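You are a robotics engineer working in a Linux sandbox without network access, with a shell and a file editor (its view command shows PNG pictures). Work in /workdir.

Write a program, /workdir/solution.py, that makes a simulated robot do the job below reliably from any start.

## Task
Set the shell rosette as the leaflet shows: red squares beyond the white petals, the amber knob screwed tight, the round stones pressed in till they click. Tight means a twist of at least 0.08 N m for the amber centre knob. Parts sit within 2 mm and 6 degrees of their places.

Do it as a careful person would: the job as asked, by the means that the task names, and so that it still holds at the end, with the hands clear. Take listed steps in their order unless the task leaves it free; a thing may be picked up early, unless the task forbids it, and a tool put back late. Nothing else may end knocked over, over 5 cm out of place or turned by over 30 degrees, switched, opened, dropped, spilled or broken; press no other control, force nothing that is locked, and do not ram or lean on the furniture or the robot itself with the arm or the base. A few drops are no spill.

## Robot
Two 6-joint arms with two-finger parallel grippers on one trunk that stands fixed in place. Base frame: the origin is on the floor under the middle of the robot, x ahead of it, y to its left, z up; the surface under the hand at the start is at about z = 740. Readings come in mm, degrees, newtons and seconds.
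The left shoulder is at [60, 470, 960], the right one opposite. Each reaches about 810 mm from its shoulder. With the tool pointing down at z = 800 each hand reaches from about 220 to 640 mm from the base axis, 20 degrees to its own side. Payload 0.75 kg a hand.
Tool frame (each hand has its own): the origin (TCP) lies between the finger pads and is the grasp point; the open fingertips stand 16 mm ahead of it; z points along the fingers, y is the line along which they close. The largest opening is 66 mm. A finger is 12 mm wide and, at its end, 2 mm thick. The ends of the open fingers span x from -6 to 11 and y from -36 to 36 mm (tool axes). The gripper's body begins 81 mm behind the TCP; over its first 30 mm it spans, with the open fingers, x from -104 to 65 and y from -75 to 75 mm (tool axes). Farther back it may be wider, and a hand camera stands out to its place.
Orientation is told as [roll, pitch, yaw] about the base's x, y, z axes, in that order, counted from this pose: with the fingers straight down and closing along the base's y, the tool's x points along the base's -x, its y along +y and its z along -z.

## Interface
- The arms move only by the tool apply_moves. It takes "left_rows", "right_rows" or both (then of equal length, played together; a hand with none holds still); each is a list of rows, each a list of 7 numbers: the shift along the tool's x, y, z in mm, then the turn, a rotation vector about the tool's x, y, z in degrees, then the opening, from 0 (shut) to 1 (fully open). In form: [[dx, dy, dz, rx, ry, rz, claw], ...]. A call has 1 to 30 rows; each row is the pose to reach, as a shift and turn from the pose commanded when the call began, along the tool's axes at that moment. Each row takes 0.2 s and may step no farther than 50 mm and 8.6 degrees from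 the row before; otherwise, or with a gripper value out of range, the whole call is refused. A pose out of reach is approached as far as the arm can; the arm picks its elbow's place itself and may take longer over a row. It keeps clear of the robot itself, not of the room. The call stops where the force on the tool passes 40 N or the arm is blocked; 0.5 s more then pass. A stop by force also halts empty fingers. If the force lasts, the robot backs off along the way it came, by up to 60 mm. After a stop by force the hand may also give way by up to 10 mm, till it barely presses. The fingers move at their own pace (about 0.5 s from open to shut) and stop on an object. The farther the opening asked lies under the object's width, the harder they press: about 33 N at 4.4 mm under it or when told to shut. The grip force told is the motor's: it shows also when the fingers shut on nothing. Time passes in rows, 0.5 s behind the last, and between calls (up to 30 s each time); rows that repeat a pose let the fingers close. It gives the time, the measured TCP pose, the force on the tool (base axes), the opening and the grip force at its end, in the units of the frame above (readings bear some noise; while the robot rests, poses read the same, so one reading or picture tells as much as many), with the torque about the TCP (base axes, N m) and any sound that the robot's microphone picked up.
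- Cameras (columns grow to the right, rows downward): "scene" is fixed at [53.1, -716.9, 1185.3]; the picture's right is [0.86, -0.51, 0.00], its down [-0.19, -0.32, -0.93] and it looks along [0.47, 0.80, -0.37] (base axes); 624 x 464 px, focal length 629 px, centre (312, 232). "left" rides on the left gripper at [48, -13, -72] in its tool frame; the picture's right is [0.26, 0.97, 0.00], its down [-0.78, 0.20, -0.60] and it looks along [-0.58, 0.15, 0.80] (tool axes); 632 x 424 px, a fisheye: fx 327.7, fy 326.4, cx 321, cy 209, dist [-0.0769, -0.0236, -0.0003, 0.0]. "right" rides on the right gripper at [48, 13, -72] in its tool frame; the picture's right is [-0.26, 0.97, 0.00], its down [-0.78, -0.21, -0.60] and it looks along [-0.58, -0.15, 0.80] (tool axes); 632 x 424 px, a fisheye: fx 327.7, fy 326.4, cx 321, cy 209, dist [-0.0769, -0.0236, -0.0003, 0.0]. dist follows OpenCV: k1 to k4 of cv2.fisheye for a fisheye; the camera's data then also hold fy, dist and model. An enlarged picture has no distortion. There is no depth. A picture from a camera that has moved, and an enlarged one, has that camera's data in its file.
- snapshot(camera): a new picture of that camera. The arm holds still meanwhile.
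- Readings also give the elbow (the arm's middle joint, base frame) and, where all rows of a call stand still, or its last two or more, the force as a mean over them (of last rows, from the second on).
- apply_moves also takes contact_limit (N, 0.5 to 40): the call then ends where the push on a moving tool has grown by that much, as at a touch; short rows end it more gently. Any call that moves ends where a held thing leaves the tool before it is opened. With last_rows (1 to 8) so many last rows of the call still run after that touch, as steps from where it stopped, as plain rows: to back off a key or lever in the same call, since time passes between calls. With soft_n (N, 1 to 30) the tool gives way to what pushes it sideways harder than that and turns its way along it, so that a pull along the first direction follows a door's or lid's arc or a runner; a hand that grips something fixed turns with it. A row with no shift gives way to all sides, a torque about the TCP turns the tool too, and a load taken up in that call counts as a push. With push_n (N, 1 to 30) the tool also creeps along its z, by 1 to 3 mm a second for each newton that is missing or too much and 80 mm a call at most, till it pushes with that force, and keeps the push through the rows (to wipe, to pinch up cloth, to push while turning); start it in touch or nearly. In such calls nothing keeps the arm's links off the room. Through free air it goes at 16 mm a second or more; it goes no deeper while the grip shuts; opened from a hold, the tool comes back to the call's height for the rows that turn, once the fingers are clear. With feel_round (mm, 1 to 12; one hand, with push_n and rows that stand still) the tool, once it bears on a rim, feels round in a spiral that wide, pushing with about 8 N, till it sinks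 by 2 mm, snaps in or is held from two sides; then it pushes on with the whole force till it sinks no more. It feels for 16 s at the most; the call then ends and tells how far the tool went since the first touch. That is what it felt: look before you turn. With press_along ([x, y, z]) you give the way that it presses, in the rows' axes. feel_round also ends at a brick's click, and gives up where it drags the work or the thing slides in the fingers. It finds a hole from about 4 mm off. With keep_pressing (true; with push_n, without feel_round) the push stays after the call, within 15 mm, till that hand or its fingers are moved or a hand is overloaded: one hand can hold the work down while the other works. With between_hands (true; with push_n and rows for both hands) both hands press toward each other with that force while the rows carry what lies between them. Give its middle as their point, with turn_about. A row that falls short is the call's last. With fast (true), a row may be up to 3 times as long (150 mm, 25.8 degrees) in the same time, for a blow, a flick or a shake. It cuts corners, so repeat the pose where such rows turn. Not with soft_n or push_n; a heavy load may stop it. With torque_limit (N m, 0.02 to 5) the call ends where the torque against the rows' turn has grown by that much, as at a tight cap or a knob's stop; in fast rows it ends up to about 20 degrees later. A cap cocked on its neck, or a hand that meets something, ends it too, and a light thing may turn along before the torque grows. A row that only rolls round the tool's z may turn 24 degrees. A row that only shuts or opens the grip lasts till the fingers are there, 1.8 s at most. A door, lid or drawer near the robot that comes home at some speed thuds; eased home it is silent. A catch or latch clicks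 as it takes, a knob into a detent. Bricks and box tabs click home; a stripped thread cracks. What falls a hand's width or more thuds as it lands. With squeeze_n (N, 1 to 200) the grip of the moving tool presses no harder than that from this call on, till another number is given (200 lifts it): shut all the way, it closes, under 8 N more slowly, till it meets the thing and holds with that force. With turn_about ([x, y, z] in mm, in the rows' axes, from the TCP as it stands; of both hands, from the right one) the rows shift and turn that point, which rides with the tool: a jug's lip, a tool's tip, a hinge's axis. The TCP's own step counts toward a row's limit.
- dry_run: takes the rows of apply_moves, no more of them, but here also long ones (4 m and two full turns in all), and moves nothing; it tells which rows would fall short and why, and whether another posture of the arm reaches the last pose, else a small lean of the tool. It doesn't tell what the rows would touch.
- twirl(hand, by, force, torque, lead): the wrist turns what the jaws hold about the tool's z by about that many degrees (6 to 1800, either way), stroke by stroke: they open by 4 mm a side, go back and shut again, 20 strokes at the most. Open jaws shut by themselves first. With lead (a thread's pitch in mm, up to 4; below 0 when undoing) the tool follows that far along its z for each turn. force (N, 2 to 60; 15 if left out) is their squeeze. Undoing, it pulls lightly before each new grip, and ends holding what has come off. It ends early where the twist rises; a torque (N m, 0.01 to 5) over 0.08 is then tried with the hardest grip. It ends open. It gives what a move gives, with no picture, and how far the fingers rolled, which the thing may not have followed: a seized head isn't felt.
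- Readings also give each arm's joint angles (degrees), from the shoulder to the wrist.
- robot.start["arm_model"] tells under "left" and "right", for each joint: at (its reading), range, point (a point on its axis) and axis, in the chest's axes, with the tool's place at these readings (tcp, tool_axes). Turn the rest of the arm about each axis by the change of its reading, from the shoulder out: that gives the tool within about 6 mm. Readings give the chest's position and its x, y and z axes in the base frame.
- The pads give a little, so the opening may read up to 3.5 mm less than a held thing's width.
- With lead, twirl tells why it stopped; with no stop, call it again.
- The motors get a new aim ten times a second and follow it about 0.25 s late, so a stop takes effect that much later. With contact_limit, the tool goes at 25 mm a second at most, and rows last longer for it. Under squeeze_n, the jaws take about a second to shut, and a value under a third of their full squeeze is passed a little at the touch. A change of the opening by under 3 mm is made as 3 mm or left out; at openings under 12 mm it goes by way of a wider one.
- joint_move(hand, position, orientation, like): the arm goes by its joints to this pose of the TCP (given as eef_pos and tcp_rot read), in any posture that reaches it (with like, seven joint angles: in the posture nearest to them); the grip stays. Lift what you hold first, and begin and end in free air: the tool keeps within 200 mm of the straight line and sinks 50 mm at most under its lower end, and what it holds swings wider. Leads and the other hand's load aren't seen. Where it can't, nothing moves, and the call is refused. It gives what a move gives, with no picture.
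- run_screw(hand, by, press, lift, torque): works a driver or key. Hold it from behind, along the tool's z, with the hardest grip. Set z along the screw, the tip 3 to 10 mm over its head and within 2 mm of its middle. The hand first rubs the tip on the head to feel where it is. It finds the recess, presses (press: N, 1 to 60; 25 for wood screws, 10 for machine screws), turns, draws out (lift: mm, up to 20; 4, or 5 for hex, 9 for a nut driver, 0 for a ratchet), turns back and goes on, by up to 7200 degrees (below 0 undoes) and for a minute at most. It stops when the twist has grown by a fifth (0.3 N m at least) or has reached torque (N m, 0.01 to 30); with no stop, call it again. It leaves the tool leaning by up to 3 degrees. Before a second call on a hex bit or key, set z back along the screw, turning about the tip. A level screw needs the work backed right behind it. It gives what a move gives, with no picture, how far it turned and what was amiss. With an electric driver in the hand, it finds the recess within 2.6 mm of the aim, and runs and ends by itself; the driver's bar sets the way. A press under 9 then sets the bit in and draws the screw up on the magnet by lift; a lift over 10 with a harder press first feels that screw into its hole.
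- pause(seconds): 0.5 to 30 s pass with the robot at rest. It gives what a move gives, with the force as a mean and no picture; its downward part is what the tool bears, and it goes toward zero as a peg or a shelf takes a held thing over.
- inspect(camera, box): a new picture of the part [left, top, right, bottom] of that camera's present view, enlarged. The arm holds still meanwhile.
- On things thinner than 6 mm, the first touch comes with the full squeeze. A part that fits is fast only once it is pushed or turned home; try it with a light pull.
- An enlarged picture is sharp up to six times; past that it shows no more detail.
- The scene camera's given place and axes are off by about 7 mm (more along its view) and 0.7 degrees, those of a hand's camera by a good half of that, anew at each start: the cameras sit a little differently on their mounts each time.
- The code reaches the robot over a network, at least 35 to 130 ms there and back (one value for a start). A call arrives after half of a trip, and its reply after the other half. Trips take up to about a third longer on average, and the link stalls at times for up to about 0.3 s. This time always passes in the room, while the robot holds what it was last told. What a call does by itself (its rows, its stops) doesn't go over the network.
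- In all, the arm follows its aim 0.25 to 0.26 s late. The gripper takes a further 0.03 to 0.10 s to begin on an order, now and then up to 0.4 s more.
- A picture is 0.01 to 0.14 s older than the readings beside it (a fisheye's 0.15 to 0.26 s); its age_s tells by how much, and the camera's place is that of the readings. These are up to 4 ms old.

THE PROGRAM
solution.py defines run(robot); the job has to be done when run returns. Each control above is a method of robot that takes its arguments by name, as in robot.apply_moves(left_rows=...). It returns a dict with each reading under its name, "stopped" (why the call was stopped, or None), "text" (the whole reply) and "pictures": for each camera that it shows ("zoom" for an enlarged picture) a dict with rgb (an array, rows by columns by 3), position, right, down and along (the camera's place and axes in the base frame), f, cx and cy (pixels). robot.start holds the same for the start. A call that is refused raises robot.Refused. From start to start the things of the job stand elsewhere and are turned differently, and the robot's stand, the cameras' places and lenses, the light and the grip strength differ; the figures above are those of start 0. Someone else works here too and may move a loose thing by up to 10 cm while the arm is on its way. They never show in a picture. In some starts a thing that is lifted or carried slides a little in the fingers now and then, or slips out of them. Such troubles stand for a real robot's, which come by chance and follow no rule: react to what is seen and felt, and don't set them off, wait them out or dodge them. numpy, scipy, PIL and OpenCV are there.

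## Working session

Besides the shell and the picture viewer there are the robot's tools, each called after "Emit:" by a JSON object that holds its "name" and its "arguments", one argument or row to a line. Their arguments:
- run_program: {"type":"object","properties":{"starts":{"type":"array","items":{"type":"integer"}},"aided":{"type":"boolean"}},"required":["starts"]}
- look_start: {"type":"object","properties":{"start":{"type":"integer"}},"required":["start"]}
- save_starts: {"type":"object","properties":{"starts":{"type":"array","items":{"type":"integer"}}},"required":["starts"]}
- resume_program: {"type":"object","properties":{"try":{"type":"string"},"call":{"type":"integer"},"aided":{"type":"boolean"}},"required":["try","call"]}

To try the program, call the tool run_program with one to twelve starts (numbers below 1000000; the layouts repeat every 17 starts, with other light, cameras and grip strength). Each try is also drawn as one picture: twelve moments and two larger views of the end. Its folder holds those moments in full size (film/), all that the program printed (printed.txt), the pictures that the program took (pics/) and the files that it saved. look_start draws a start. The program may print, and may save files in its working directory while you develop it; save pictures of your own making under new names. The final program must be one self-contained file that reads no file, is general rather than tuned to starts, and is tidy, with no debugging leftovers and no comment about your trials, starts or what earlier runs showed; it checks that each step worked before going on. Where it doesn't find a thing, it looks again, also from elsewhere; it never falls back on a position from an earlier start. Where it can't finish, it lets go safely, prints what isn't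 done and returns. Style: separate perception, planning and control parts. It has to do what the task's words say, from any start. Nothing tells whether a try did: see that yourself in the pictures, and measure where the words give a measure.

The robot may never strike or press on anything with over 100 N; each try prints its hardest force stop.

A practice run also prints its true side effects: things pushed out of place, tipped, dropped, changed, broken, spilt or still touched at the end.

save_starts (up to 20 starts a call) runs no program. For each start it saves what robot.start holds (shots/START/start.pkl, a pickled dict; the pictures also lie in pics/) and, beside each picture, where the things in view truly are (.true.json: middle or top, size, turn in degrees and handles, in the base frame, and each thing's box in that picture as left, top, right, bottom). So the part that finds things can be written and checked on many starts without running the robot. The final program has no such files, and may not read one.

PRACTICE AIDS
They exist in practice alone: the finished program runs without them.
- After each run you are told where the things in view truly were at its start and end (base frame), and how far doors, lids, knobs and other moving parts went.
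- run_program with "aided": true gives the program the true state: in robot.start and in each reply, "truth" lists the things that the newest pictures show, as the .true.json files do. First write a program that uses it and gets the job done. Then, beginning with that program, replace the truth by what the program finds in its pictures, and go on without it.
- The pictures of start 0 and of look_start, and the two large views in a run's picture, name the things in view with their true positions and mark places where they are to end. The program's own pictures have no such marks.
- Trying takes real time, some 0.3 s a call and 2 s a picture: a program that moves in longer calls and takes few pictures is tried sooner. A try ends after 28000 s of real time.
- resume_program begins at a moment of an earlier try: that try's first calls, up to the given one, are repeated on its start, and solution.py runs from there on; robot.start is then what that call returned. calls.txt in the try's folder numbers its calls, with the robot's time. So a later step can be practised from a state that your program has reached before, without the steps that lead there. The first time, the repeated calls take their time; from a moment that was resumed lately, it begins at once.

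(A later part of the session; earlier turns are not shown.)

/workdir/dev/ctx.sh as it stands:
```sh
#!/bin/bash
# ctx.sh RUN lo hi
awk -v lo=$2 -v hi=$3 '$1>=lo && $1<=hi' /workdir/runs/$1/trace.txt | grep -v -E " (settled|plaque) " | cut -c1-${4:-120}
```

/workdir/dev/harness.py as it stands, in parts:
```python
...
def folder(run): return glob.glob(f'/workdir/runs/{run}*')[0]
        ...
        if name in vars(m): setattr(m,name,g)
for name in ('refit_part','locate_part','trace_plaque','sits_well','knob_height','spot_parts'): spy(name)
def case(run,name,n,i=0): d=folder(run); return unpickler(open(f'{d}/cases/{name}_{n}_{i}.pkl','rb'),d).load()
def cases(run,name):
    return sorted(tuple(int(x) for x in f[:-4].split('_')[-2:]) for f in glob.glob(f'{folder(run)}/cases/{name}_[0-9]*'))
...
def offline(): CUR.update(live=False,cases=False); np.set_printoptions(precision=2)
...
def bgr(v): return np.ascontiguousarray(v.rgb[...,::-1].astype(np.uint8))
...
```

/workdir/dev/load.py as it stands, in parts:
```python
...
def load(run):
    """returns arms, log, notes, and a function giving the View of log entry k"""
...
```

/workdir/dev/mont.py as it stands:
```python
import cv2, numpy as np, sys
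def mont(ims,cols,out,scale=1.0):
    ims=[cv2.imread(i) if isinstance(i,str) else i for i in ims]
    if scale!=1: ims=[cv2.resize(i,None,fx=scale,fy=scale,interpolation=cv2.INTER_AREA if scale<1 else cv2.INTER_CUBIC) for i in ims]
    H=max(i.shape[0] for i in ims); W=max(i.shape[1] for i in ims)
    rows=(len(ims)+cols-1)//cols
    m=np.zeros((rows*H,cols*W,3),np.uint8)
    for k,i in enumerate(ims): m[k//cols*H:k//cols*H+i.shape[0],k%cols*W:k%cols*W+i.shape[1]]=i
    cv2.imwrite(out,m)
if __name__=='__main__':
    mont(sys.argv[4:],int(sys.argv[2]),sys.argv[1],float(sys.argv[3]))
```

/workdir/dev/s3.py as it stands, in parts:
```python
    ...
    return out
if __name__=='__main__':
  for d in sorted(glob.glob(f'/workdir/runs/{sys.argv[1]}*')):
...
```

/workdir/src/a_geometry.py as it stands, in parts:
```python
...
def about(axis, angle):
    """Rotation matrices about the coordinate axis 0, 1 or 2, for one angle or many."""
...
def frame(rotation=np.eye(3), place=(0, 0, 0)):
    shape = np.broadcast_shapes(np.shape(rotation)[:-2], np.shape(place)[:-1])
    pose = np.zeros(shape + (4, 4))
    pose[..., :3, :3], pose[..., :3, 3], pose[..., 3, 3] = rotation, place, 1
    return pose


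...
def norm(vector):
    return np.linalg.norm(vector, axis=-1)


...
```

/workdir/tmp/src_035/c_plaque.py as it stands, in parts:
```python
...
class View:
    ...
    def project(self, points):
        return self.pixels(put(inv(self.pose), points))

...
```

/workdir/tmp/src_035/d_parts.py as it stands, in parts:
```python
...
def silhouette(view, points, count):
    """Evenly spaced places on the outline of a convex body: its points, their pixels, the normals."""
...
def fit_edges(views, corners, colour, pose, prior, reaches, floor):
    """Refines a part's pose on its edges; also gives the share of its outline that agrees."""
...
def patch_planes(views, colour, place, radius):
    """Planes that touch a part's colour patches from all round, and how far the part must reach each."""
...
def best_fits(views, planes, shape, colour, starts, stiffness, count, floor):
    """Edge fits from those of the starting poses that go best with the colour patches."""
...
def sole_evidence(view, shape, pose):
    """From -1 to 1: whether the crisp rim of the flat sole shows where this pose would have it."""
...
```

```bash
cd /workdir; bash dev/ctx.sh 036_start50 373 482 140 | grep -v -E "shut|in hand|down "; cat > dev/tr.py <<'EOF'
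"""truth of the things of a colour at some calls: tr.py RUN word n n n"""
from harness import *
L=pickle.load(open(folder(sys.argv[1])+'/log.pkl','rb'))[0]
for n in map(int,sys.argv[3:]):
    while not L[n][2].get('truth'): n+=1
    print(n,L[n][0],[(t['centre'],t['yaw'],t['tilt']) for t in L[n][2]['truth'] if any(w in t['name'] for w in sys.argv[2].split(','))])
EOF
python3 dev/tr.py 036_start50 white 375 390 409 419 428 447 464 473
```

```text
 373 ==== white [439.3 275.9 757.7] 0 2
 375 measure white 1 0.91 0.14 [441.0 278.9 765.3] [0.0 -0.0 -1.0] 0.01
 375 plan left False tilt 40.00 41.09
 377 pick refit [-0.1 -0.7 -0.2 0.0 -0.0 0.5] 0.92
 388 ==== white [523.4 246.7 757.7] 0 2
 390 measure white 1 0.93 0.24 [520.2 250.2 765.2] [-0.0 -0.0 -1.0] 0.00
 390 plan left False tilt 40.00 34.12
 393 pick refit [1.1 1.3 0.1 -0.0 0.0 0.1] 0.53
 407 ==== white [528.4 260.0 765.3] 1 2
 409 measure white 1 0.63 0.21 [526.3 256.8 761.8] [0.1 1.0 -0.0] 0.05
 409 plan topple left 0.00
 411 pick refit [0.2 0.1 0.8 -0.0 -0.0 0.3] 0.84
 415 topple from [0.5 -0.7 1.1]
 416 topple to [0.6 0.7 1.0]
 417 ==== white [445.2 275.5 762.4] 1 2
 419 measure white 1 0.72 0.16 [447.0 278.9 761.6] [0.1 -1.0 0.0] 0.05
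 419 plan topple left 0.00
 421 pick refit [-0.2 0.3 0.8 -0.0 -0.0 0.5] 0.90
 424 topple from [-0.7 0.0 1.0]
 425 topple to [-2.0 -0.4 -1.1]
 426 ==== white [452.1 288.6 762.4] 2 2
 428 measure white 1 0.67 0.02 [455.5 292.8 761.7] [0.1 -1.0 0.0] 0.06
 431 measure white 2 0.74 0.43 [455.7 292.7 762.3] [0.1 -1.0 0.0] 0.05
 431 plan left False tilt 0.00 0.00
 433 pick refit [-0.7 0.2 0.4 -0.0 -0.0 0.1] 0.94
 445 ==== white [520.8 247.7 762.6] 2 2
 447 measure white 1 0.95 0.31 [520.7 249.5 765.4] [-0.0 -0.0 -1.0] 0.01
 447 plan left False tilt 40.00 41.09
 449 pick refit [0.3 -0.3 0.2 0.0 -0.0 -0.2] 0.91
 462 ==== white [510.3 258.4 763.4] 3 2
 464 measure white 1 0.66 0.26 [508.5 254.0 761.9] [0.1 -1.0 0.0] 0.05
 464 plan topple left 0.00
 466 pick refit [-0.1 -0.1 1.0 0.0 -0.0 -0.4] 0.92
 469 topple from [0.4 -0.9 1.3]
 470 topple to [0.5 -0.6 1.4]
 471 ==== white [356.9 276.3 762.0] 3 2
 473 measure white 1 0.72 0.19 [360.6 281.9 762.1] [0.1 -1.0 -0.0] 0.03
 473 plan topple left 0.00
 475 pick refit [-0.8 0.3 0.2 0.0 -0.0 -0.2] 0.97
 478 topple from [0.1 0.6 0.8]
 479 topple to [-0.3 -0.5 -0.1]
 480 ==== white [365.2 291.6 762.3] 4 2
 482 measure white 1 0.90 0.19 [365.2 293.5 765.4] [-0.0 0.0 -1.0] 0.01
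 482 plan left False tilt 40.01 41.09
375 inspect [([517.0, 248.0, 757.0], 5.0, 0), ([438.0, 275.0, 757.0], 113.0, 0), ([402.0, 88.0, 777.0], 117.0, 0)]
390 inspect [([517.0, 248.0, 757.0], 5.0, 0), ([441.0, 270.0, 760.0], 151.0, 90), ([402.0, 88.0, 777.0], 117.0, 0)]
409 inspect [([527.0, 260.0, 760.0], 148.0, 90), ([441.0, 270.0, 760.0], 151.0, 90), ([402.0, 88.0, 777.0], 117.0, 0)]
419 inspect [([518.0, 246.0, 757.0], 147.0, 0), ([441.0, 270.0, 760.0], 151.0, 90), ([402.0, 88.0, 777.0], 117.0, 0)]
428 inspect [([518.0, 246.0, 757.0], 147.0, 0), ([449.0, 283.0, 760.0], 149.0, 90), ([402.0, 88.0, 777.0], 117.0, 0)]
447 inspect [([518.0, 246.0, 757.0], 147.0, 0), ([354.0, 273.0, 760.0], 149.0, 90), ([402.0, 88.0, 777.0], 117.0, 0)]
464 inspect [([508.0, 258.0, 760.0], -30.0, 90), ([354.0, 273.0, 760.0], 149.0, 90), ([402.0, 88.0, 777.0], 117.0, 0)]
473 inspect [([494.0, 240.0, 757.0], -42.0, 0), ([354.0, 273.0, 760.0], 149.0, 90), ([402.0, 88.0, 777.0], 117.0, 0)]
```

```bash
cd /workdir; cat dev/pic.py; bash dev/ctx.sh 036_start51 662 712 140; python3 dev/tr.py 036_start51 plaque,teal 661 664 678 681 686 692 693
```

```text
import sys,glob; sys.path.insert(0,'/workdir/dev')
from mont import mont
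# usage: pic.py run n1,n2,.. cols scale
d=glob.glob(f'/workdir/runs/{sys.argv[1]}*')[0]
mont([f'{d}/v/{n}.png' for n in sys.argv[2].split(',')],int(sys.argv[3]),'/workdir/tmp/a.png',float(sys.argv[4]))
 662 station [-72.0 -64.0 0.0]
 662 ==== drag [-72.0 -64.0 0.0] left 5.00
 671 shut 26.60 28 [0.5 -0.4 0.2]
 674 dragged [-6.1 -5.0 0.5] 26.60 [-5.2 9.1 -4.1]
 679 ==== teal [349.9 -67.9 756.3] 6 1
 684 measure teal 1 0.97 0.28 [366.4 -78.7 770.0] [0.0 0.0 1.0] 0.00
 684 plan right True tilt 0.00 0.00
 686 pick refit [-0.2 -0.6 0.2 -0.0 -0.0 -0.1] 0.92
 690 shut 19.20 20.90 [0.2 0.5 -0.3]
 692 !! pop 
 693 in hand [1.0 -0.2 -0.2 0.0 1.8 -0.0] 0.84
661 apply_moves [([446.0, 65.0, 764.0], -91.0, 0), ([380.0, 27.0, 777.0], -105.0, 0), ([512.0, 102.0, 777.0], -146.0, 0), ([381.0, 103.0, 777.0], 24.0, 0)]
664 apply_moves [([446.0, 65.0, 764.0], -91.0, 0), ([380.0, 27.0, 777.0], -105.0, 0), ([512.0, 102.0, 777.0], -146.0, 0), ([381.0, 103.0, 777.0], 24.0, 0)]
678 apply_moves [([367.0, -3.0, 764.0], -91.0, 0), ([301.0, -40.0, 777.0], -105.0, 0), ([433.0, 34.0, 777.0], -146.0, 0), ([302.0, 36.0, 777.0], 24.0, 0)]
681 apply_moves [([367.0, -3.0, 764.0], -91.0, 0), ([301.0, -40.0, 777.0], -105.0, 0), ([433.0, 34.0, 777.0], -146.0, 0), ([302.0, 36.0, 777.0], 24.0, 0)]
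686 inspect [([367.0, -3.0, 764.0], -91.0, 0), ([301.0, -40.0, 777.0], -105.0, 0), ([433.0, 34.0, 777.0], -146.0, 0), ([302.0, 36.0, 777.0], 24.0, 0)]
692 apply_moves [([363.0, -12.0, 770.0], -91.0, 4), ([297.0, -48.0, 788.0], -105.0, 4), ([430.0, 26.0, 779.0], -146.0, 4), ([298.0, 28.0, 783.0], 24.0, 4)]
693 inspect [([363.0, -12.0, 770.0], -91.0, 4), ([297.0, -48.0, 788.0], -105.0, 4), ([430.0, 26.0, 779.0], -146.0, 4), ([298.0, 28.0, 783.0], 24.0, 4)]
```

```bash
cd /workdir; python3 dev/pic.py 036_start50 375,390,409,419,428,447,464,482 4 0.6; grep -E "====|SETBACK|plan |!!|station|dragged|found|measure" runs/036_start51/trace.txt | cut -c1-130 | awk '$1>545 && $1<648'
```

```text
 547 measure teal 1 0.83 0.19 [249.6 -57.6 754.8] [0.0 0.0 -1.0] 0.00
 547 plan right False tilt 40.00 34.00
 564 ==== teal [326.2 -54.2 761.0] 1 2
 566 measure teal 1 0.92 0.73 [333.4 -61.9 760.6] [1.0 -0.0 0.0] 0.00
 566 plan topple right 0.00
 573 ==== teal [319.4 150.4 756.8] 1 2
 577 measure: no patch
 579 measure teal 1 0.72 0.20 [340.7 196.1 749.9] [0.0 0.0 1.0] 0.00
 579 plan left True tilt 10.00 10.00
 597 ==== press left 5.00
 604 !! snap 
 606 ==== teal [342.6 -66.9 760.7] 2 1
 611 measure teal 1 0.78 0.54 [345.3 -70.1 760.3] [1.0 0.0 0.0] 0.00
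 611 plan topple right 0.00
 619 ==== teal [354.8 -74.9 760.5] 3 1
 621 measure teal 1 0.93 0.78 [360.7 -71.7 760.3] [1.0 0.0 -0.0] 0.00
 621 plan topple right 0.00
 629 ==== teal [370.5 -76.7 760.5] 4 1
 631 measure teal 1 0.70 0.47 [375.3 -79.3 760.3] [1.0 0.0 -0.0] 0.00
 631 plan right False tilt 40.00 41.00
 645 ==== teal [349.5 -67.8 757.8] 5 1
 647 measure teal 1 0.90 0.49 [349.9 -67.9 749.5] [0.0 0.0 1.0] 0.01
 647 station [-72.0 -64.0 0.0]
 647 ==== blue [390.1 -95.2 757.7] 0 0
```

View /workdir/tmp/a.png

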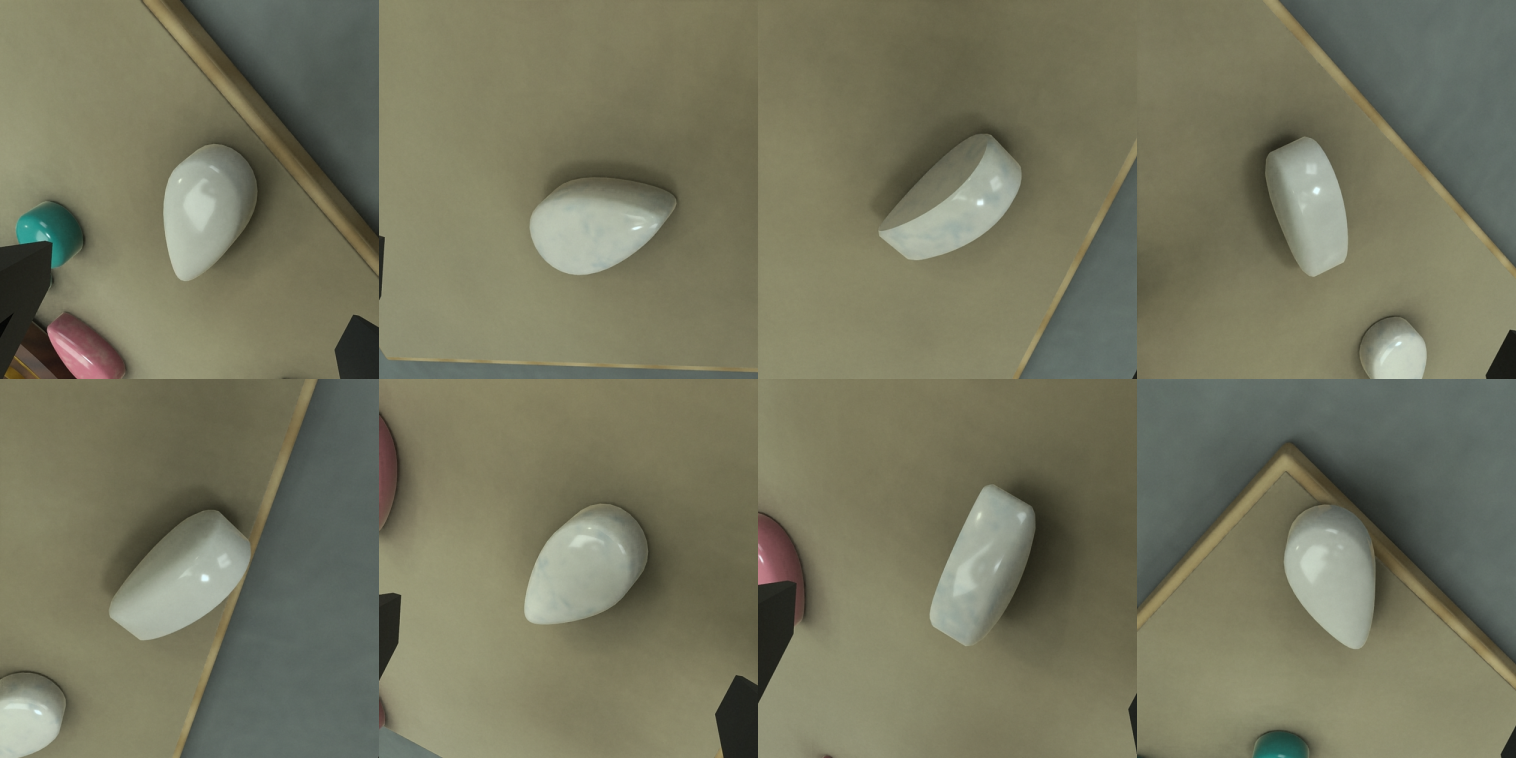

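```bash
cd /workdir; cat > dev/t27.py <<'EOF'
"""competing fits of locate_part: t27.py RUN:n,n"""
from harness import *
globals().update({k:v for k,v in M.items() if not k.startswith('__')})
offline(); ims=[]
for spec in sys.argv[1:]:
  run,ns=spec.split(':')
  for n in map(int,ns.split(',')):
    (views,colour,place,levels,floor),_=case(run,'locate_part',n); shape=SHAPES[colour]
    planes=patch_planes(views,colour,place,35); out=[]
    for level,(way,rest) in itertools.product(levels,enumerate(shape.rests[:2])):
        turns=np.arange(0,360/shape.folds,30 if shape is SQUARE else 45)
        fits=best_fits(views,planes,shape,colour,frame(about(2,turns),np.r_[place[:2],level])@rest,RESTING,3,floor)
        pose,share=max(fits,key=lambda f:f[1]); out.append((way,round(share,2),round(float(sole_evidence(views[0],shape,pose)),2),pose[:3,3].round(1)))
        v=views[0]; im=bgr(v); c=v.project(put(pose,shape.middle)); k=420/(56*v.focal/norm(v.pose[:3,3]-place))
        A=np.array([[k,0,210-k*c[0]],[0,k,210-k*c[1]]]); im=np.clip(1.3*cv2.warpAffine(im,A,(420,420),flags=cv2.INTER_CUBIC),0,255).astype(np.uint8)
        for P,col in((shape.corners,(0,255,0)),)+((shape.corners[shape.corners[:,2]==0],(0,0,255)),)*way:
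            for p in silhouette(v,put(pose,P),50)[1]: cv2.circle(im,tuple((16*(A@np.r_[p,1])).astype(int)),16,col,-1,cv2.LINE_AA,4)
        ims.append(im)
    print(n,levels,out)
while len(ims)%4: ims.append(0*ims[0])
cv2.imwrite('tmp/a.png',np.vstack([np.hstack(ims[i:i+4]) for i in range(0,len(ims),4)]))
EOF
python3 dev/t27.py 036_start50:375,390,447,482; grep calibrated runs/036_start50/trace.txt; grep -h "measure white" runs/036_start50/trace.txt | head -3
```

```text
375 [750.0] [(0, np.float64(0.63), 0.0, array([441.1, 277.9, 751.4])), (1, np.float64(0.91), -1.0, array([441. , 278.9, 765.3]))]
390 [750.0] [(0, np.float64(0.54), 0.0, array([521.3, 250.9, 751.2])), (1, np.float64(0.93), -1.0, array([520.2, 250.2, 765.2]))]
447 [750.0] [(0, np.float64(0.49), 0.0, array([521.7, 248.8, 751.3])), (1, np.float64(0.95), -1.0, array([520.7, 249.5, 765.4]))]
482 [750.0, 740.0] [(0, np.float64(0.56), 0.0, array([366. , 292.5, 750.8])), (1, np.float64(0.9), -1.0, array([365.2, 293.5, 765.4])), (0, np.float64(0.24), 0.0, array([373.6, 284.4, 739.9])), (1, np.float64(0.33), -1.0, array([370.9, 287. , 755.4]))]
  40 calibrated left 10 10 [0.0 -0.2 -0.4 -4.2 0.2 0.2 3.9 1.1 0.9 -0.2 -0.1 0.0 0.0 0.0 -0.4]
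  85 calibrated right 10 10 [0.8 0.3 -0.3 -0.5 -2.4 0.2 3.2 0.2 2.1 0.3 -0.2 0.2 -0.1 -2.6 0.6]
 345 measure white 1 0.66 0.10 [588.4 188.6 758.1] [0.1 1.0 0.2] 12.82
 347 measure white 2 0.86 0.19 [585.1 193.9 751.9] [-0.0 0.0 1.0] 0.02
 375 measure white 1 0.91 0.14 [441.0 278.9 765.3] [0.0 -0.0 -1.0] 0.01
```

View /workdir/tmp/a.png

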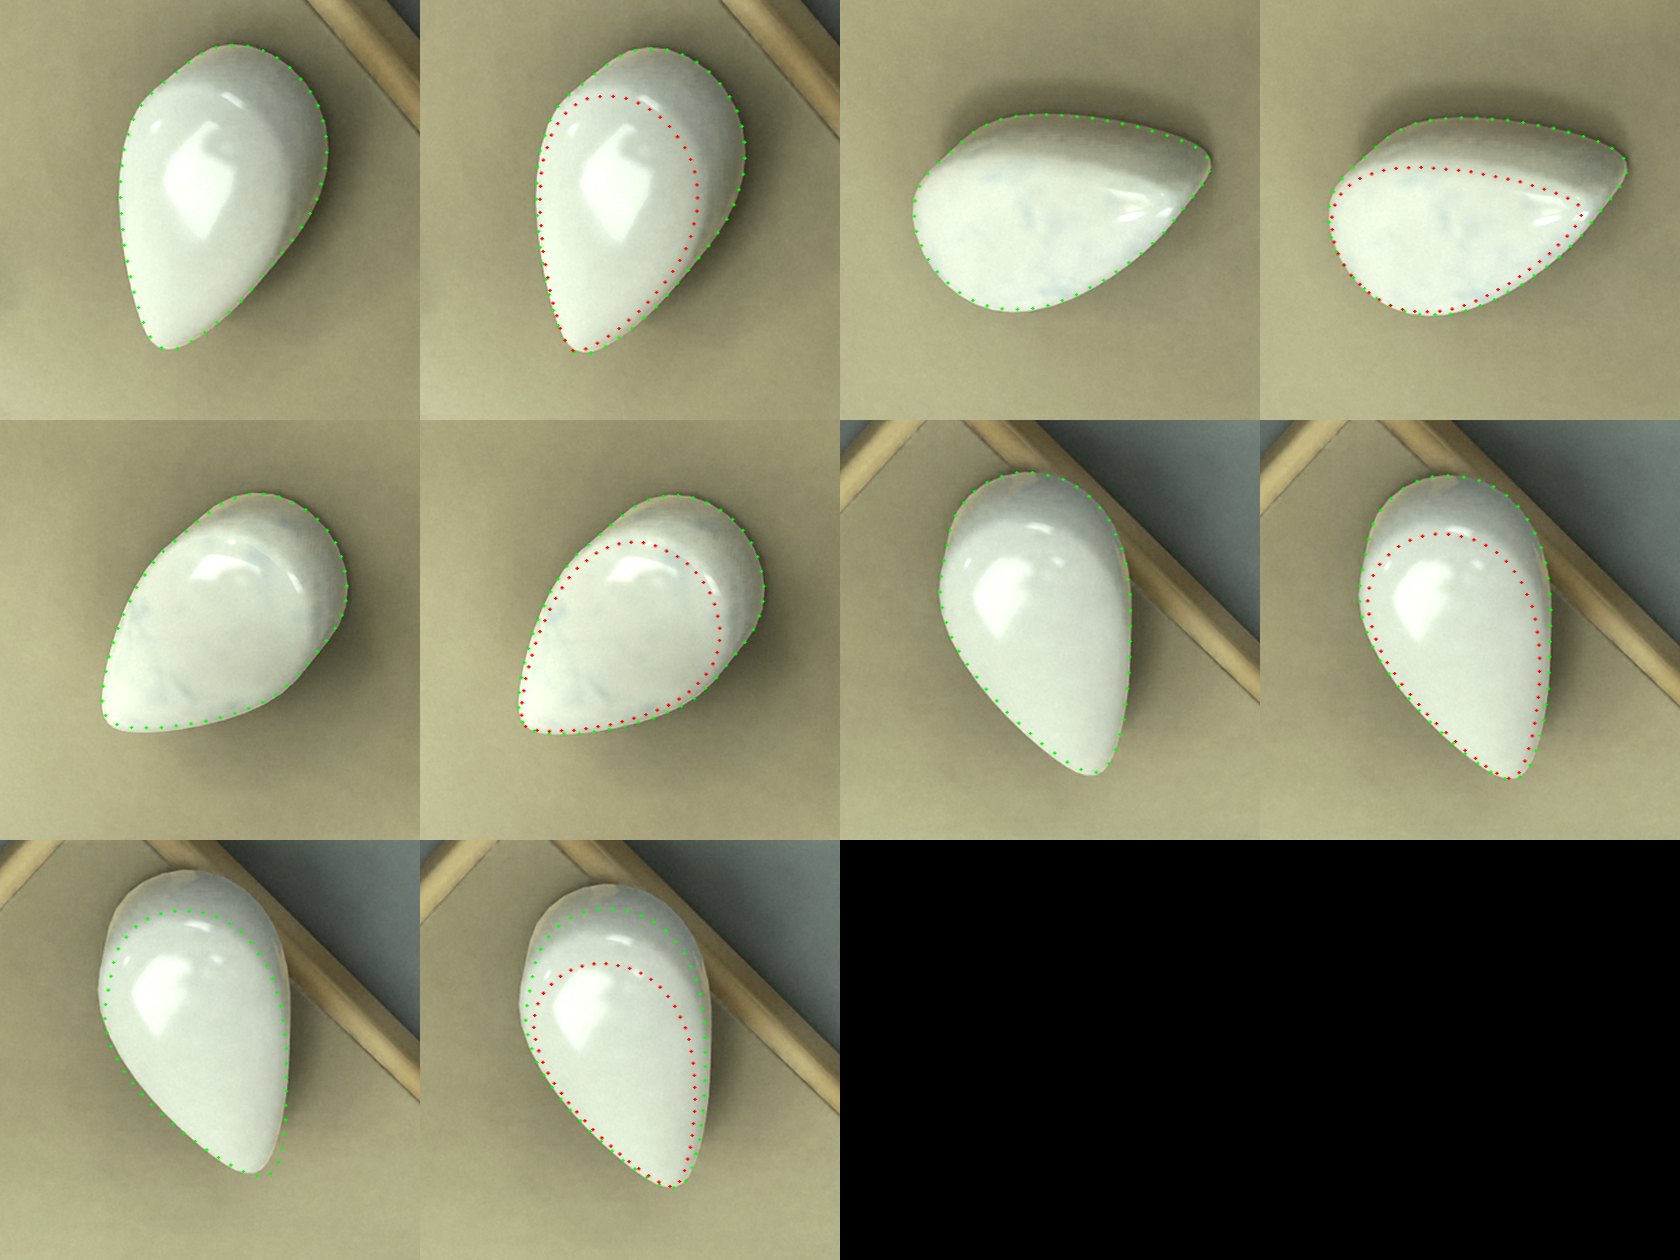

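```bash
cd /workdir; cat > dev/t28.py <<'EOF'
"""regression set for locate_part: fits with several height stiffnesses, and the truth"""
from harness import *
from multiprocessing import Pool
globals().update({k:v for k,v in M.items() if not k.startswith('__')})
offline(); cv2.setNumThreads(1)
def one(job):
    run,n,t=job
    (views,colour,place,levels,floor),_=case(run,'locate_part',n); shape=SHAPES[colour]
    planes=patch_planes(views,colour,place,35); out=[]
    if planes is None or floor: return None
    for level,(way,rest) in itertools.product(levels,enumerate(shape.rests)):
        turns=np.arange(0,360/shape.folds if way<2 else 360,30 if shape is SQUARE and way<2 else 45)
        for pose,share in best_fits(views,planes,shape,colour,frame(about(2,turns),np.r_[place[:2],level])@rest,RESTING,3,floor):
            if share<0.3: continue
            z0=level+rest[2,3]; prior=pose.copy(); prior[2,3]=z0; more=[]
            for k in (0.05,0.01):
                p2,s2=fit_edges(views,shape.corners,colour,pose,(prior,np.diag([0,0,k,4,4,0])),(1.0,0.7,0.7),floor); more.append((s2,p2[2,3]-z0,np.mean([sole_evidence(v,shape,p2) for v in views])))
            out.append(dict(level=level,way=way,up=pose[2,:3],share=share,dz=pose[2,3]-z0,sole=np.mean([sole_evidence(v,shape,pose) for v in views]),more=more))
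    return dict(run=run,n=n,colour=colour,views=len(views),truth=t,fits=out,place=place,arm=views[0].pose[:3,3])
if __name__=='__main__':
    jobs=[]
    for d in sorted(glob.glob('runs/029_*')+glob.glob('runs/036_*')):
        run=d[5:]; L=pickle.load(open(d+'/log.pkl','rb'))[0]
        for n,i in cases(run,'locate_part'):
            (views,colour,place,levels,floor),_=case(run,'locate_part',n)
            T=[t for t in L[n][2].get('truth') or [] if colour in t['name'] and norm(np.array(t['centre'][:2])-place[:2])<22]
            jobs.append((run,n,T[0] if len(T)==1 else None))
    print(len(jobs))
    with Pool(2) as p: R=[r for r in p.map(one,jobs,4) if r]
    pickle.dump(R,open('tmp/locate.pkl','wb'))
EOF
(OMP_NUM_THREADS=1 OPENBLAS_NUM_THREADS=1 timeout 3000 python3 dev/t28.py > tmp/t28.log 2>&1 &); grep -E "====|SETBACK|plan |!!|station|dragged|found" runs/036_start43/trace.txt | cut -c1-120 | awk '$1>880' | head -34
```

```text
 890 ==== drag [90.5 37.3 0.0] left 15.00
 898 dragged [-0.2 -0.6 1.3] 26.40 [11.7 -11.9 1.7]
 905 found plaque [-0.2 0.4 0.0 0.0 0.0 -0.1]
 907 SETBACK the teal round stone doesn't sit in its setting
 909 found plaque [-0.6 -0.3 0.0 0.0 0.0 0.0]
 909 ==== teal [495.1 95.4 776.7] 1 1
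 911 plan left True tilt 10.00 10.00
 919 SETBACK the plaque isn't where it was seen
 921 !! None stopped in row 6 (left hand): the held thing left the tool; the commanded pose is now the 
 924 found plaque [-15.1 6.6 0.0 0.0 0.0 -112.6]
 934 found plaque [-0.0 -0.0 0.0 0.0 0.0 -0.0]
 934 station [-32.0 24.0 0.0]
 934 ==== drag [-32.0 24.0 0.0] left 10.00
 942 dragged [0.5 1.4 -0.1] 26.60 [-7.2 8.1 -6.3]
 947 ==== teal [428.4 187.3 756.3] 2 1
 951 SETBACK the teal round stone isn't where it was seen
 953 found plaque [-0.5 -0.0 0.0 0.0 0.0 0.1]
 955 ==== teal [505.2 14.9 779.7] 0 1
 957 plan left True tilt 20.00 20.00
 965 !! None stopped in row 5 (left hand): the force on the tool passed its limit at 40 N (the readings
 965 SETBACK the arm was stopped on its way or lost its load
 968 !! None stopped in row 7 (left hand): the force on the tool passed its limit at 40 N (the readings
 974 !! None stopped in row 8 (left hand): the force on the tool passed its limit at 40 N (the readings
 979 !! pop 
 981 found plaque [-23.8 26.1 0.0 0.0 0.0 -11.5]
 990 found plaque [0.3 0.5 0.0 0.0 0.0 0.3]
 990 ==== teal [310.4 169.7 761.3] 1 1
 992 plan left True tilt 10.00 10.00
1004 !! snap 
1007 ==== drag [33.3 -25.5 0.0] left 5.00
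1016 dragged [-0.0 -2.8 -0.1] 26.40 [3.8 -4.3 0.2]
1023 found plaque [-0.5 0.6 0.0 0.0 0.0 0.0]
1025 SETBACK the blue square doesn't sit in its setting
1027 found plaque [0.1 0.1 0.0 0.0 0.0 -0.1]
```

```bash
cd /workdir; bash dev/ctx.sh 036_start43 905 934 110 | grep -v "as held" | awk '!($2=="seat" && $NF>0.6 && $1!=907)' | head -30; grep -E "snap|pop" runs/036_start43/trace.txt | awk '{printf "%s:%s ",$1,$3}'; python3 dev/tr.py 036_start43 teal 905 907 911 917 919 924;  python3 dev/pic.py 036_start43 905,907,911,913,919,924 3 0.7
```

```text
 905 seat teal [-0.1 -0.1 -0.0 0.1 -0.0 -0.0] 0.53 TRUE z 777 tilt 0
 907 seat teal [-0.3 0.0 1.1 0.0 -0.2 -0.0] 0.20 TRUE z 777 tilt 0
 907 SETBACK the teal round stone doesn't sit in its setting
 909 ==== teal [495.1 95.4 776.7] 1 1
 911 measure teal 1 0.89 0.29 [495.4 95.8 770.1] [0.0 -0.0 1.0] 0.00
 911 plan left True tilt 10.00 10.00
 913 pick refit [-0.9 0.1 -0.0 -0.0 -0.0 -0.0] 0.88
 916 shut 19.20 20.90 [0.5 -0.4 1.1]
 919 in hand [0.3 -0.1 -0.9 -0.0 -0.3 0.0] 0.65
 921 !! None stopped in row 6 (left hand): the held thing left the tool; the commanded pose is now the 
 924 sync False [0.0 -1.4 -1.0 -0.0 0.5 -0.1]
 927 in hand [-0.5 0.0 -0.0 0.0 -0.0 -0.0] -0.11
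 929 down [-0.9 0.1 -2.2]
 934 station [-32.0 24.0 0.0]
 934 ==== drag [-32.0 24.0 0.0] left 10.00
518:snap 551:snap 571:snap 594:snap 620:snap 656:snap 979:pop 1004:snap 905 inspect [([417.0, -8.0, 777.0], 135.0, 0), ([495.0, 98.0, 777.0], 51.0, 0), ([478.0, -53.0, 777.0], -64.0, 0)]
907 inspect [([417.0, -8.0, 777.0], 135.0, 0), ([495.0, 98.0, 777.0], 51.0, 0), ([478.0, -53.0, 777.0], -64.0, 0)]
911 inspect [([417.0, -8.0, 777.0], 135.0, 0), ([495.0, 98.0, 777.0], 51.0, 0), ([478.0, -53.0, 777.0], -64.0, 0)]
917 apply_moves [([415.0, -8.0, 783.0], 136.0, 4), ([491.0, 100.0, 788.0], 53.0, 4), ([478.0, -51.0, 779.0], -63.0, 4)]
919 inspect [([415.0, -7.0, 784.0], 137.0, 4), ([490.0, 101.0, 790.0], 53.0, 5), ([477.0, -50.0, 779.0], -62.0, 4)]
924 inspect [([406.0, -11.0, 777.0], 142.0, 0), ([470.0, 105.0, 777.0], 59.0, 0), ([472.0, -47.0, 777.0], -57.0, 0)]
```

View /workdir/tmp/a.png

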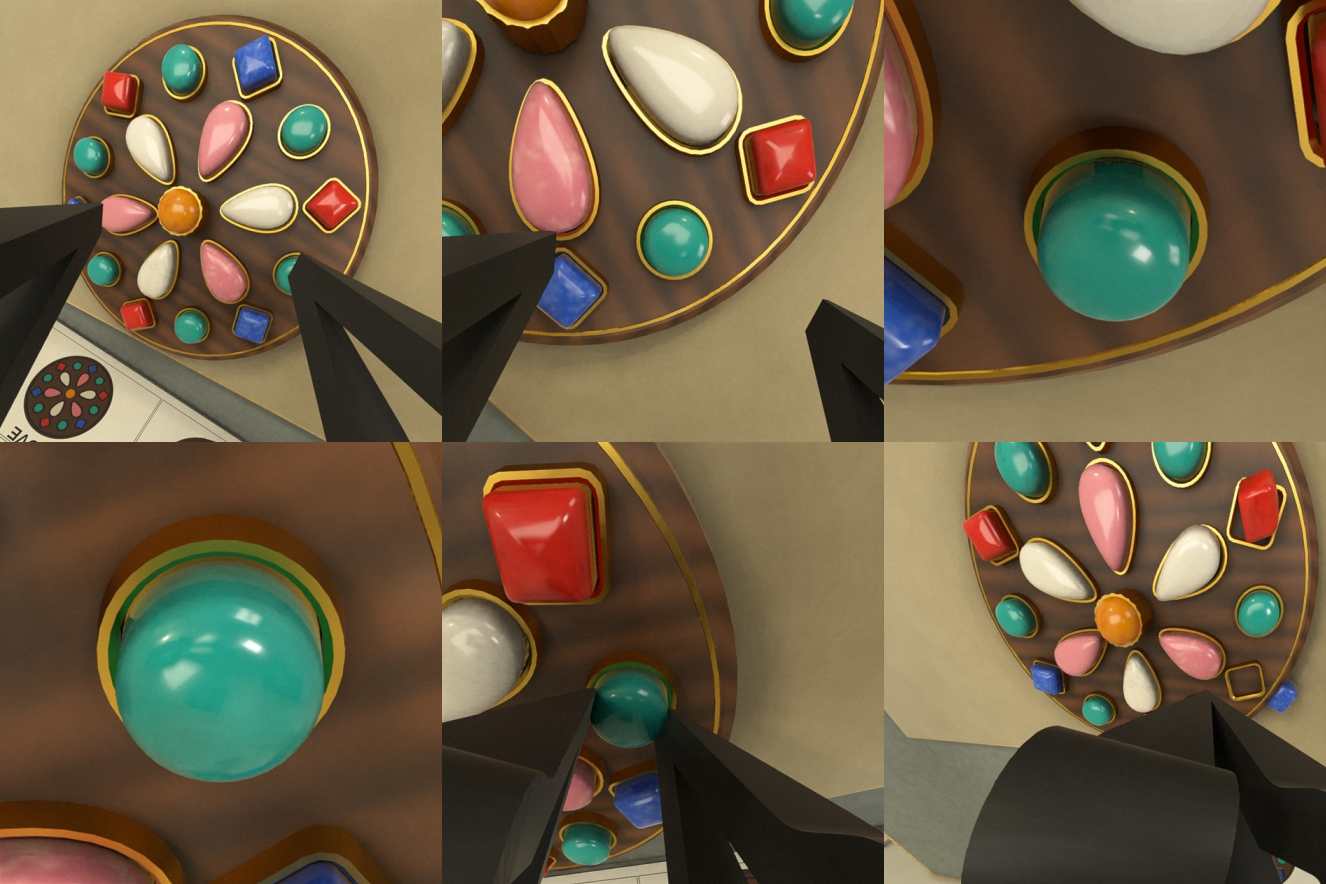

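```bash
cd /workdir && wc -l src/*.py && cat tmp/t28.log | tail -5 && ls -la tmp/locate.pkl; ps aux | grep t28 | head
```

```text
   145 src/a_geometry.py
   147 src/b_models.py
   204 src/c_plaque.py
   345 src/d_parts.py
   416 src/e_planning.py
   244 src/f_control.py
   248 src/g_scout.py
   293 src/h_hands.py
   197 src/i_job.py
  2239 total
773
agent     9494  0.0  0.0   7696  3344 ?        S    13:28   0:00 timeout 3000 python3 dev/t28.py
agent     9557  0.0  0.0   4320  2656 ?        S    13:29   0:00 grep t28ls: cannot access 'tmp/locate.pkl': No such file or directory
```

```bash
cd /workdir && cat src/i_job.py
```

```text
from h_hands import *
# ======================================================================================
# The job: what comes next
# ======================================================================================


class Job:
    """Works through the leaflet's steps, one move at a time, on what is known of the bench."""

    TEAMS = {"amber": ("amber", "white", "pink"), "white": ("white", "pink"), "pink": ("pink",),
             "teal": ("teal",), "red": ("red", "blue"), "blue": ("blue",)}
    MOST_STEPS, MOST_SETBACKS = 200, 45

    def __init__(self, robot):
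        link = Link(robot)
        self.arms, self.bench = [Arm(link, name) for name in ("left", "right")], Bench()
        self.scout = Scout(self.arms, self.bench)
        self.hands = Hands(self.scout)
        self.done = False

    def unfastened(self, most_presses=99):
        return [part for part in self.bench.parts
                if part.seat is not None and not part.fast and part.presses < most_presses]

    def work(self):
        """Goes on step by step. A picture that can't be made out counts as a setback like any other."""
        setbacks, shaken = 0, False
        for _ in range(self.MOST_STEPS):
            try:
                if not self.bench.charted:
                    self.scout.survey()
                elif shaken:
                    self.recover()
                shaken = False
                self.step()
            except (Setback, ValueError, IndexError, cv2.error) as setback:
                print(f"Setback: {setback}.")
                trace("SETBACK", setback, *[] if isinstance(setback, Setback) else [__import__("traceback").format_exc()])
                setbacks, shaken = setbacks + (1 if self.bench.charted else 10), True
            if self.done or setbacks > self.MOST_SETBACKS:
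                return

    def recover(self):
        """Frees the hand, and looks again at the plaque and for parts that have gone missing."""
        scout, bench = self.scout, self.bench
        if scout.active is not None:
            self.hands.stand_clear(scout.active)
        view, _ = scout.find_plaque(scout.nearest_arm(bench.plaque[:3, 3]))
        scout.take_stock([view])
        while bench.lost:
            scout.look_around(bench.lost.pop())

    def step(self):
        bench = self.bench
        colours = [colour for colour in SHAPES if bench.free_seats(colour)]
        strays = [part for part in bench.loose() if bench.off_plaque(part.place) < -5 and part.tries < 12]
        checkpoint(self.scout)
        if strays:
            part = min(strays, key=self.effort)
            self.carry(part, bench.free_seats(part.colour) * (part.colour in colours[:1] and len(strays) == 1))
        elif self.unfastened(4):
            self.fasten(self.unfastened(4)[0])
        elif colours:
            part = min(bench.loose(colours[0]), key=self.effort, default=None)
            if part is None:
                self.scout.search(colours[0])
            elif self.in_reach(self.team(part)):
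                self.carry(part, bench.free_seats(part.colour))
        elif norm(bench.home - bench.plaque[:3, 3]) < 20 or not self.slide(bench.home - bench.plaque[:3, 3]):
            self.look_over()

    def team(self, part):
        """The parts that are best set from the same place of the plaque as this one."""
        mates = self.bench.loose(*self.TEAMS[part.colour])
        return [part] if part.stranded else [mate for mate in mates if not mate.stranded]

    def effort(self, part):
        """Parts that have given trouble come last, and those lying close to the hand first."""
        hand = (self.scout.active or self.arms[0]).pose()[:3, 3]
        return 300 * part.tries + norm(part.place - hand) * (not part.stranded)

    def in_reach(self, parts):
        """True if the plaque lies well for these parts; else one move is made to get it there."""
        bench = self.bench
        shift = plan_station(bench, self.arms, parts)
        if not shift.any():
            return True
        trace("station", shift)
        in_the_way = [part for part in bench.loose() if part.tries < 3 and bench.off_plaque(part.place) > 0
                      and swept_distance(bench, shift, part.place) < part.shape.radius + 4]
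        if in_the_way:
            self.carry(min(in_the_way, key=self.effort), [], shift)
            return False
        return not self.slide(shift)

    def slide(self, shift):
        """Drags the plaque by a shift, or by as much of it as one arm can; False if none can."""
        knob = next((part for part in self.bench.parts if part.seat is not None and part.shape is KNOB), None)
        for share in (1, 0.8, 0.6, 0.4):
            move = plan_drag(self.bench, self.arms, share * shift, knob)
            if move is not None and share * norm(shift) > 5:
                trace("==== drag", share * shift, move.arm.name, angle_between(move.grasp[:3, 2], -EZ))
                self.hands.drag(move, share * shift)
                return True
        return False

    def carry(self, part, seats, swept=np.zeros(3)):
        """Takes a part to one of some seats or a stage nearer to it; without seats, out of the way."""
        bench = self.bench
        trace("====", part.colour, part.place, part.tries, len(seats))
        part.tries += 1
        sure = self.scout.measure(part)
        if part.pose is None:
            part.doubts += 1
            if part.doubts > 1:
                bench.lose(part)
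                bench.phantoms.append(part)
            raise Setback(f"it isn't clear how {part} lies")
        part.doubts = 0
        if sure and seats and part.shape is not KNOB and abs(part.pose[2, 2]) < 0.15 and part.tries % 5:
            move, stroke = plan_topple(bench, self.arms, part)
            if move is not None:
                trace("plan topple", move.arm.name, angle_between((part.pose @ move.grasp)[:3, 2], -EZ))
                return self.hands.topple(move, stroke)
            sure = part.shape is not PETAL
        move = plan_move(bench, self.arms, part, seats, swept) if sure and part.tries % 6 else None
        if move is None and sure and seats and not part.stranded:
            part.stranded = True
            return
        move = move or plan_move(bench, self.arms, part, [], swept, roughly=True)
        if move is None:
            neighbours = [other for other in bench.loose() if other is not part and other.tries <= part.tries
                          and norm(other.place - part.place) < 60]
            if not neighbours:
                raise Setback(f"there is no way to grip {part}")
            return self.carry(min(neighbours, key=lambda other: norm(other.place - part.place)), [])
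        trace("plan", move.arm.name, move.seat is not None, "tilt", angle_between((part.pose @ move.grasp)[:3, 2], -EZ),
              angle_between((move.drop if move.seat is None else bench.plaque @ move.seat @ move.grasp)[:3, 2], -EZ))
        self.hands.pick(move)
        if move.seat is None:
            self.hands.put_down(move)
        elif part.shape is KNOB:
            self.hands.start_knob(move)
        else:
            self.hands.set_stone(move)

    def fasten(self, part):
        """Screws the knob tight, or presses a stone home."""
        if part.shape is KNOB:
            if self.in_reach([]):
                centre = self.bench.plaque[:3, 3]
                self.hands.screw(min(self.arms, key=lambda arm: norm(centre - arm.kinematics.shoulder)), part)
            return
        move = plan_touch(self.bench, self.arms, part, put(part.pose, part.shape.height * EZ))
        if move is not None:
            trace("==== press", move.arm.name, angle_between(move.grasp[:3, 2], -EZ))
            self.hands.press(move)
        elif self.in_reach([]):
            part.presses += 1
            raise Setback(f"{part} can't be reached to press it")

    def look_over(self):
        """The last look at the whole rosette; whatever seems amiss is checked from close by."""
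        scout = self.scout
        view, plaque = scout.find_plaque(scout.nearest_arm(self.bench.plaque[:3, 3]))
        for part in self.bench.parts:
            if part.shape is not KNOB and not sits_well(view, part.colour, plaque @ part.seat):
                arm = scout.nearest_arm(part.place)
                scout.face(arm, part.place, [135, 170], 14)
                self.hands.check_stone(part, arm.look(put(part.pose, CUBE * [42, 42, 8]), 4))
        self.done = True

    def withdraw(self):
        """Lets go, and takes the hands clear."""
        for arm in sorted(self.arms, key=lambda arm: arm is not self.scout.active):
            try:
                self.hands.stand_clear(arm)
            except (Setback, GiveUp):
                self.hands.let_go(arm)
            self.scout.park(arm, self.scout.ALOFT)

    def report(self):
        counts = {colour: len(self.bench.free_seats(colour)) for colour in SHAPES}
        missing = [f"{count} {colour} to set" for colour, count in counts.items() if count]
        missing += [f"{part} to fasten" for part in self.unfastened()]
        missing += ["the last check"] * (not self.done)
        return f"Not done: {', '.join(missing)}." if missing else "The rosette is set."


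def run(robot):
    job = Job(robot)
    for stage in (job.work, job.withdraw):
        try:
            stage()
        except Exception as reason:
            print(f"Stopping: {reason}.")
    print(job.report())
```

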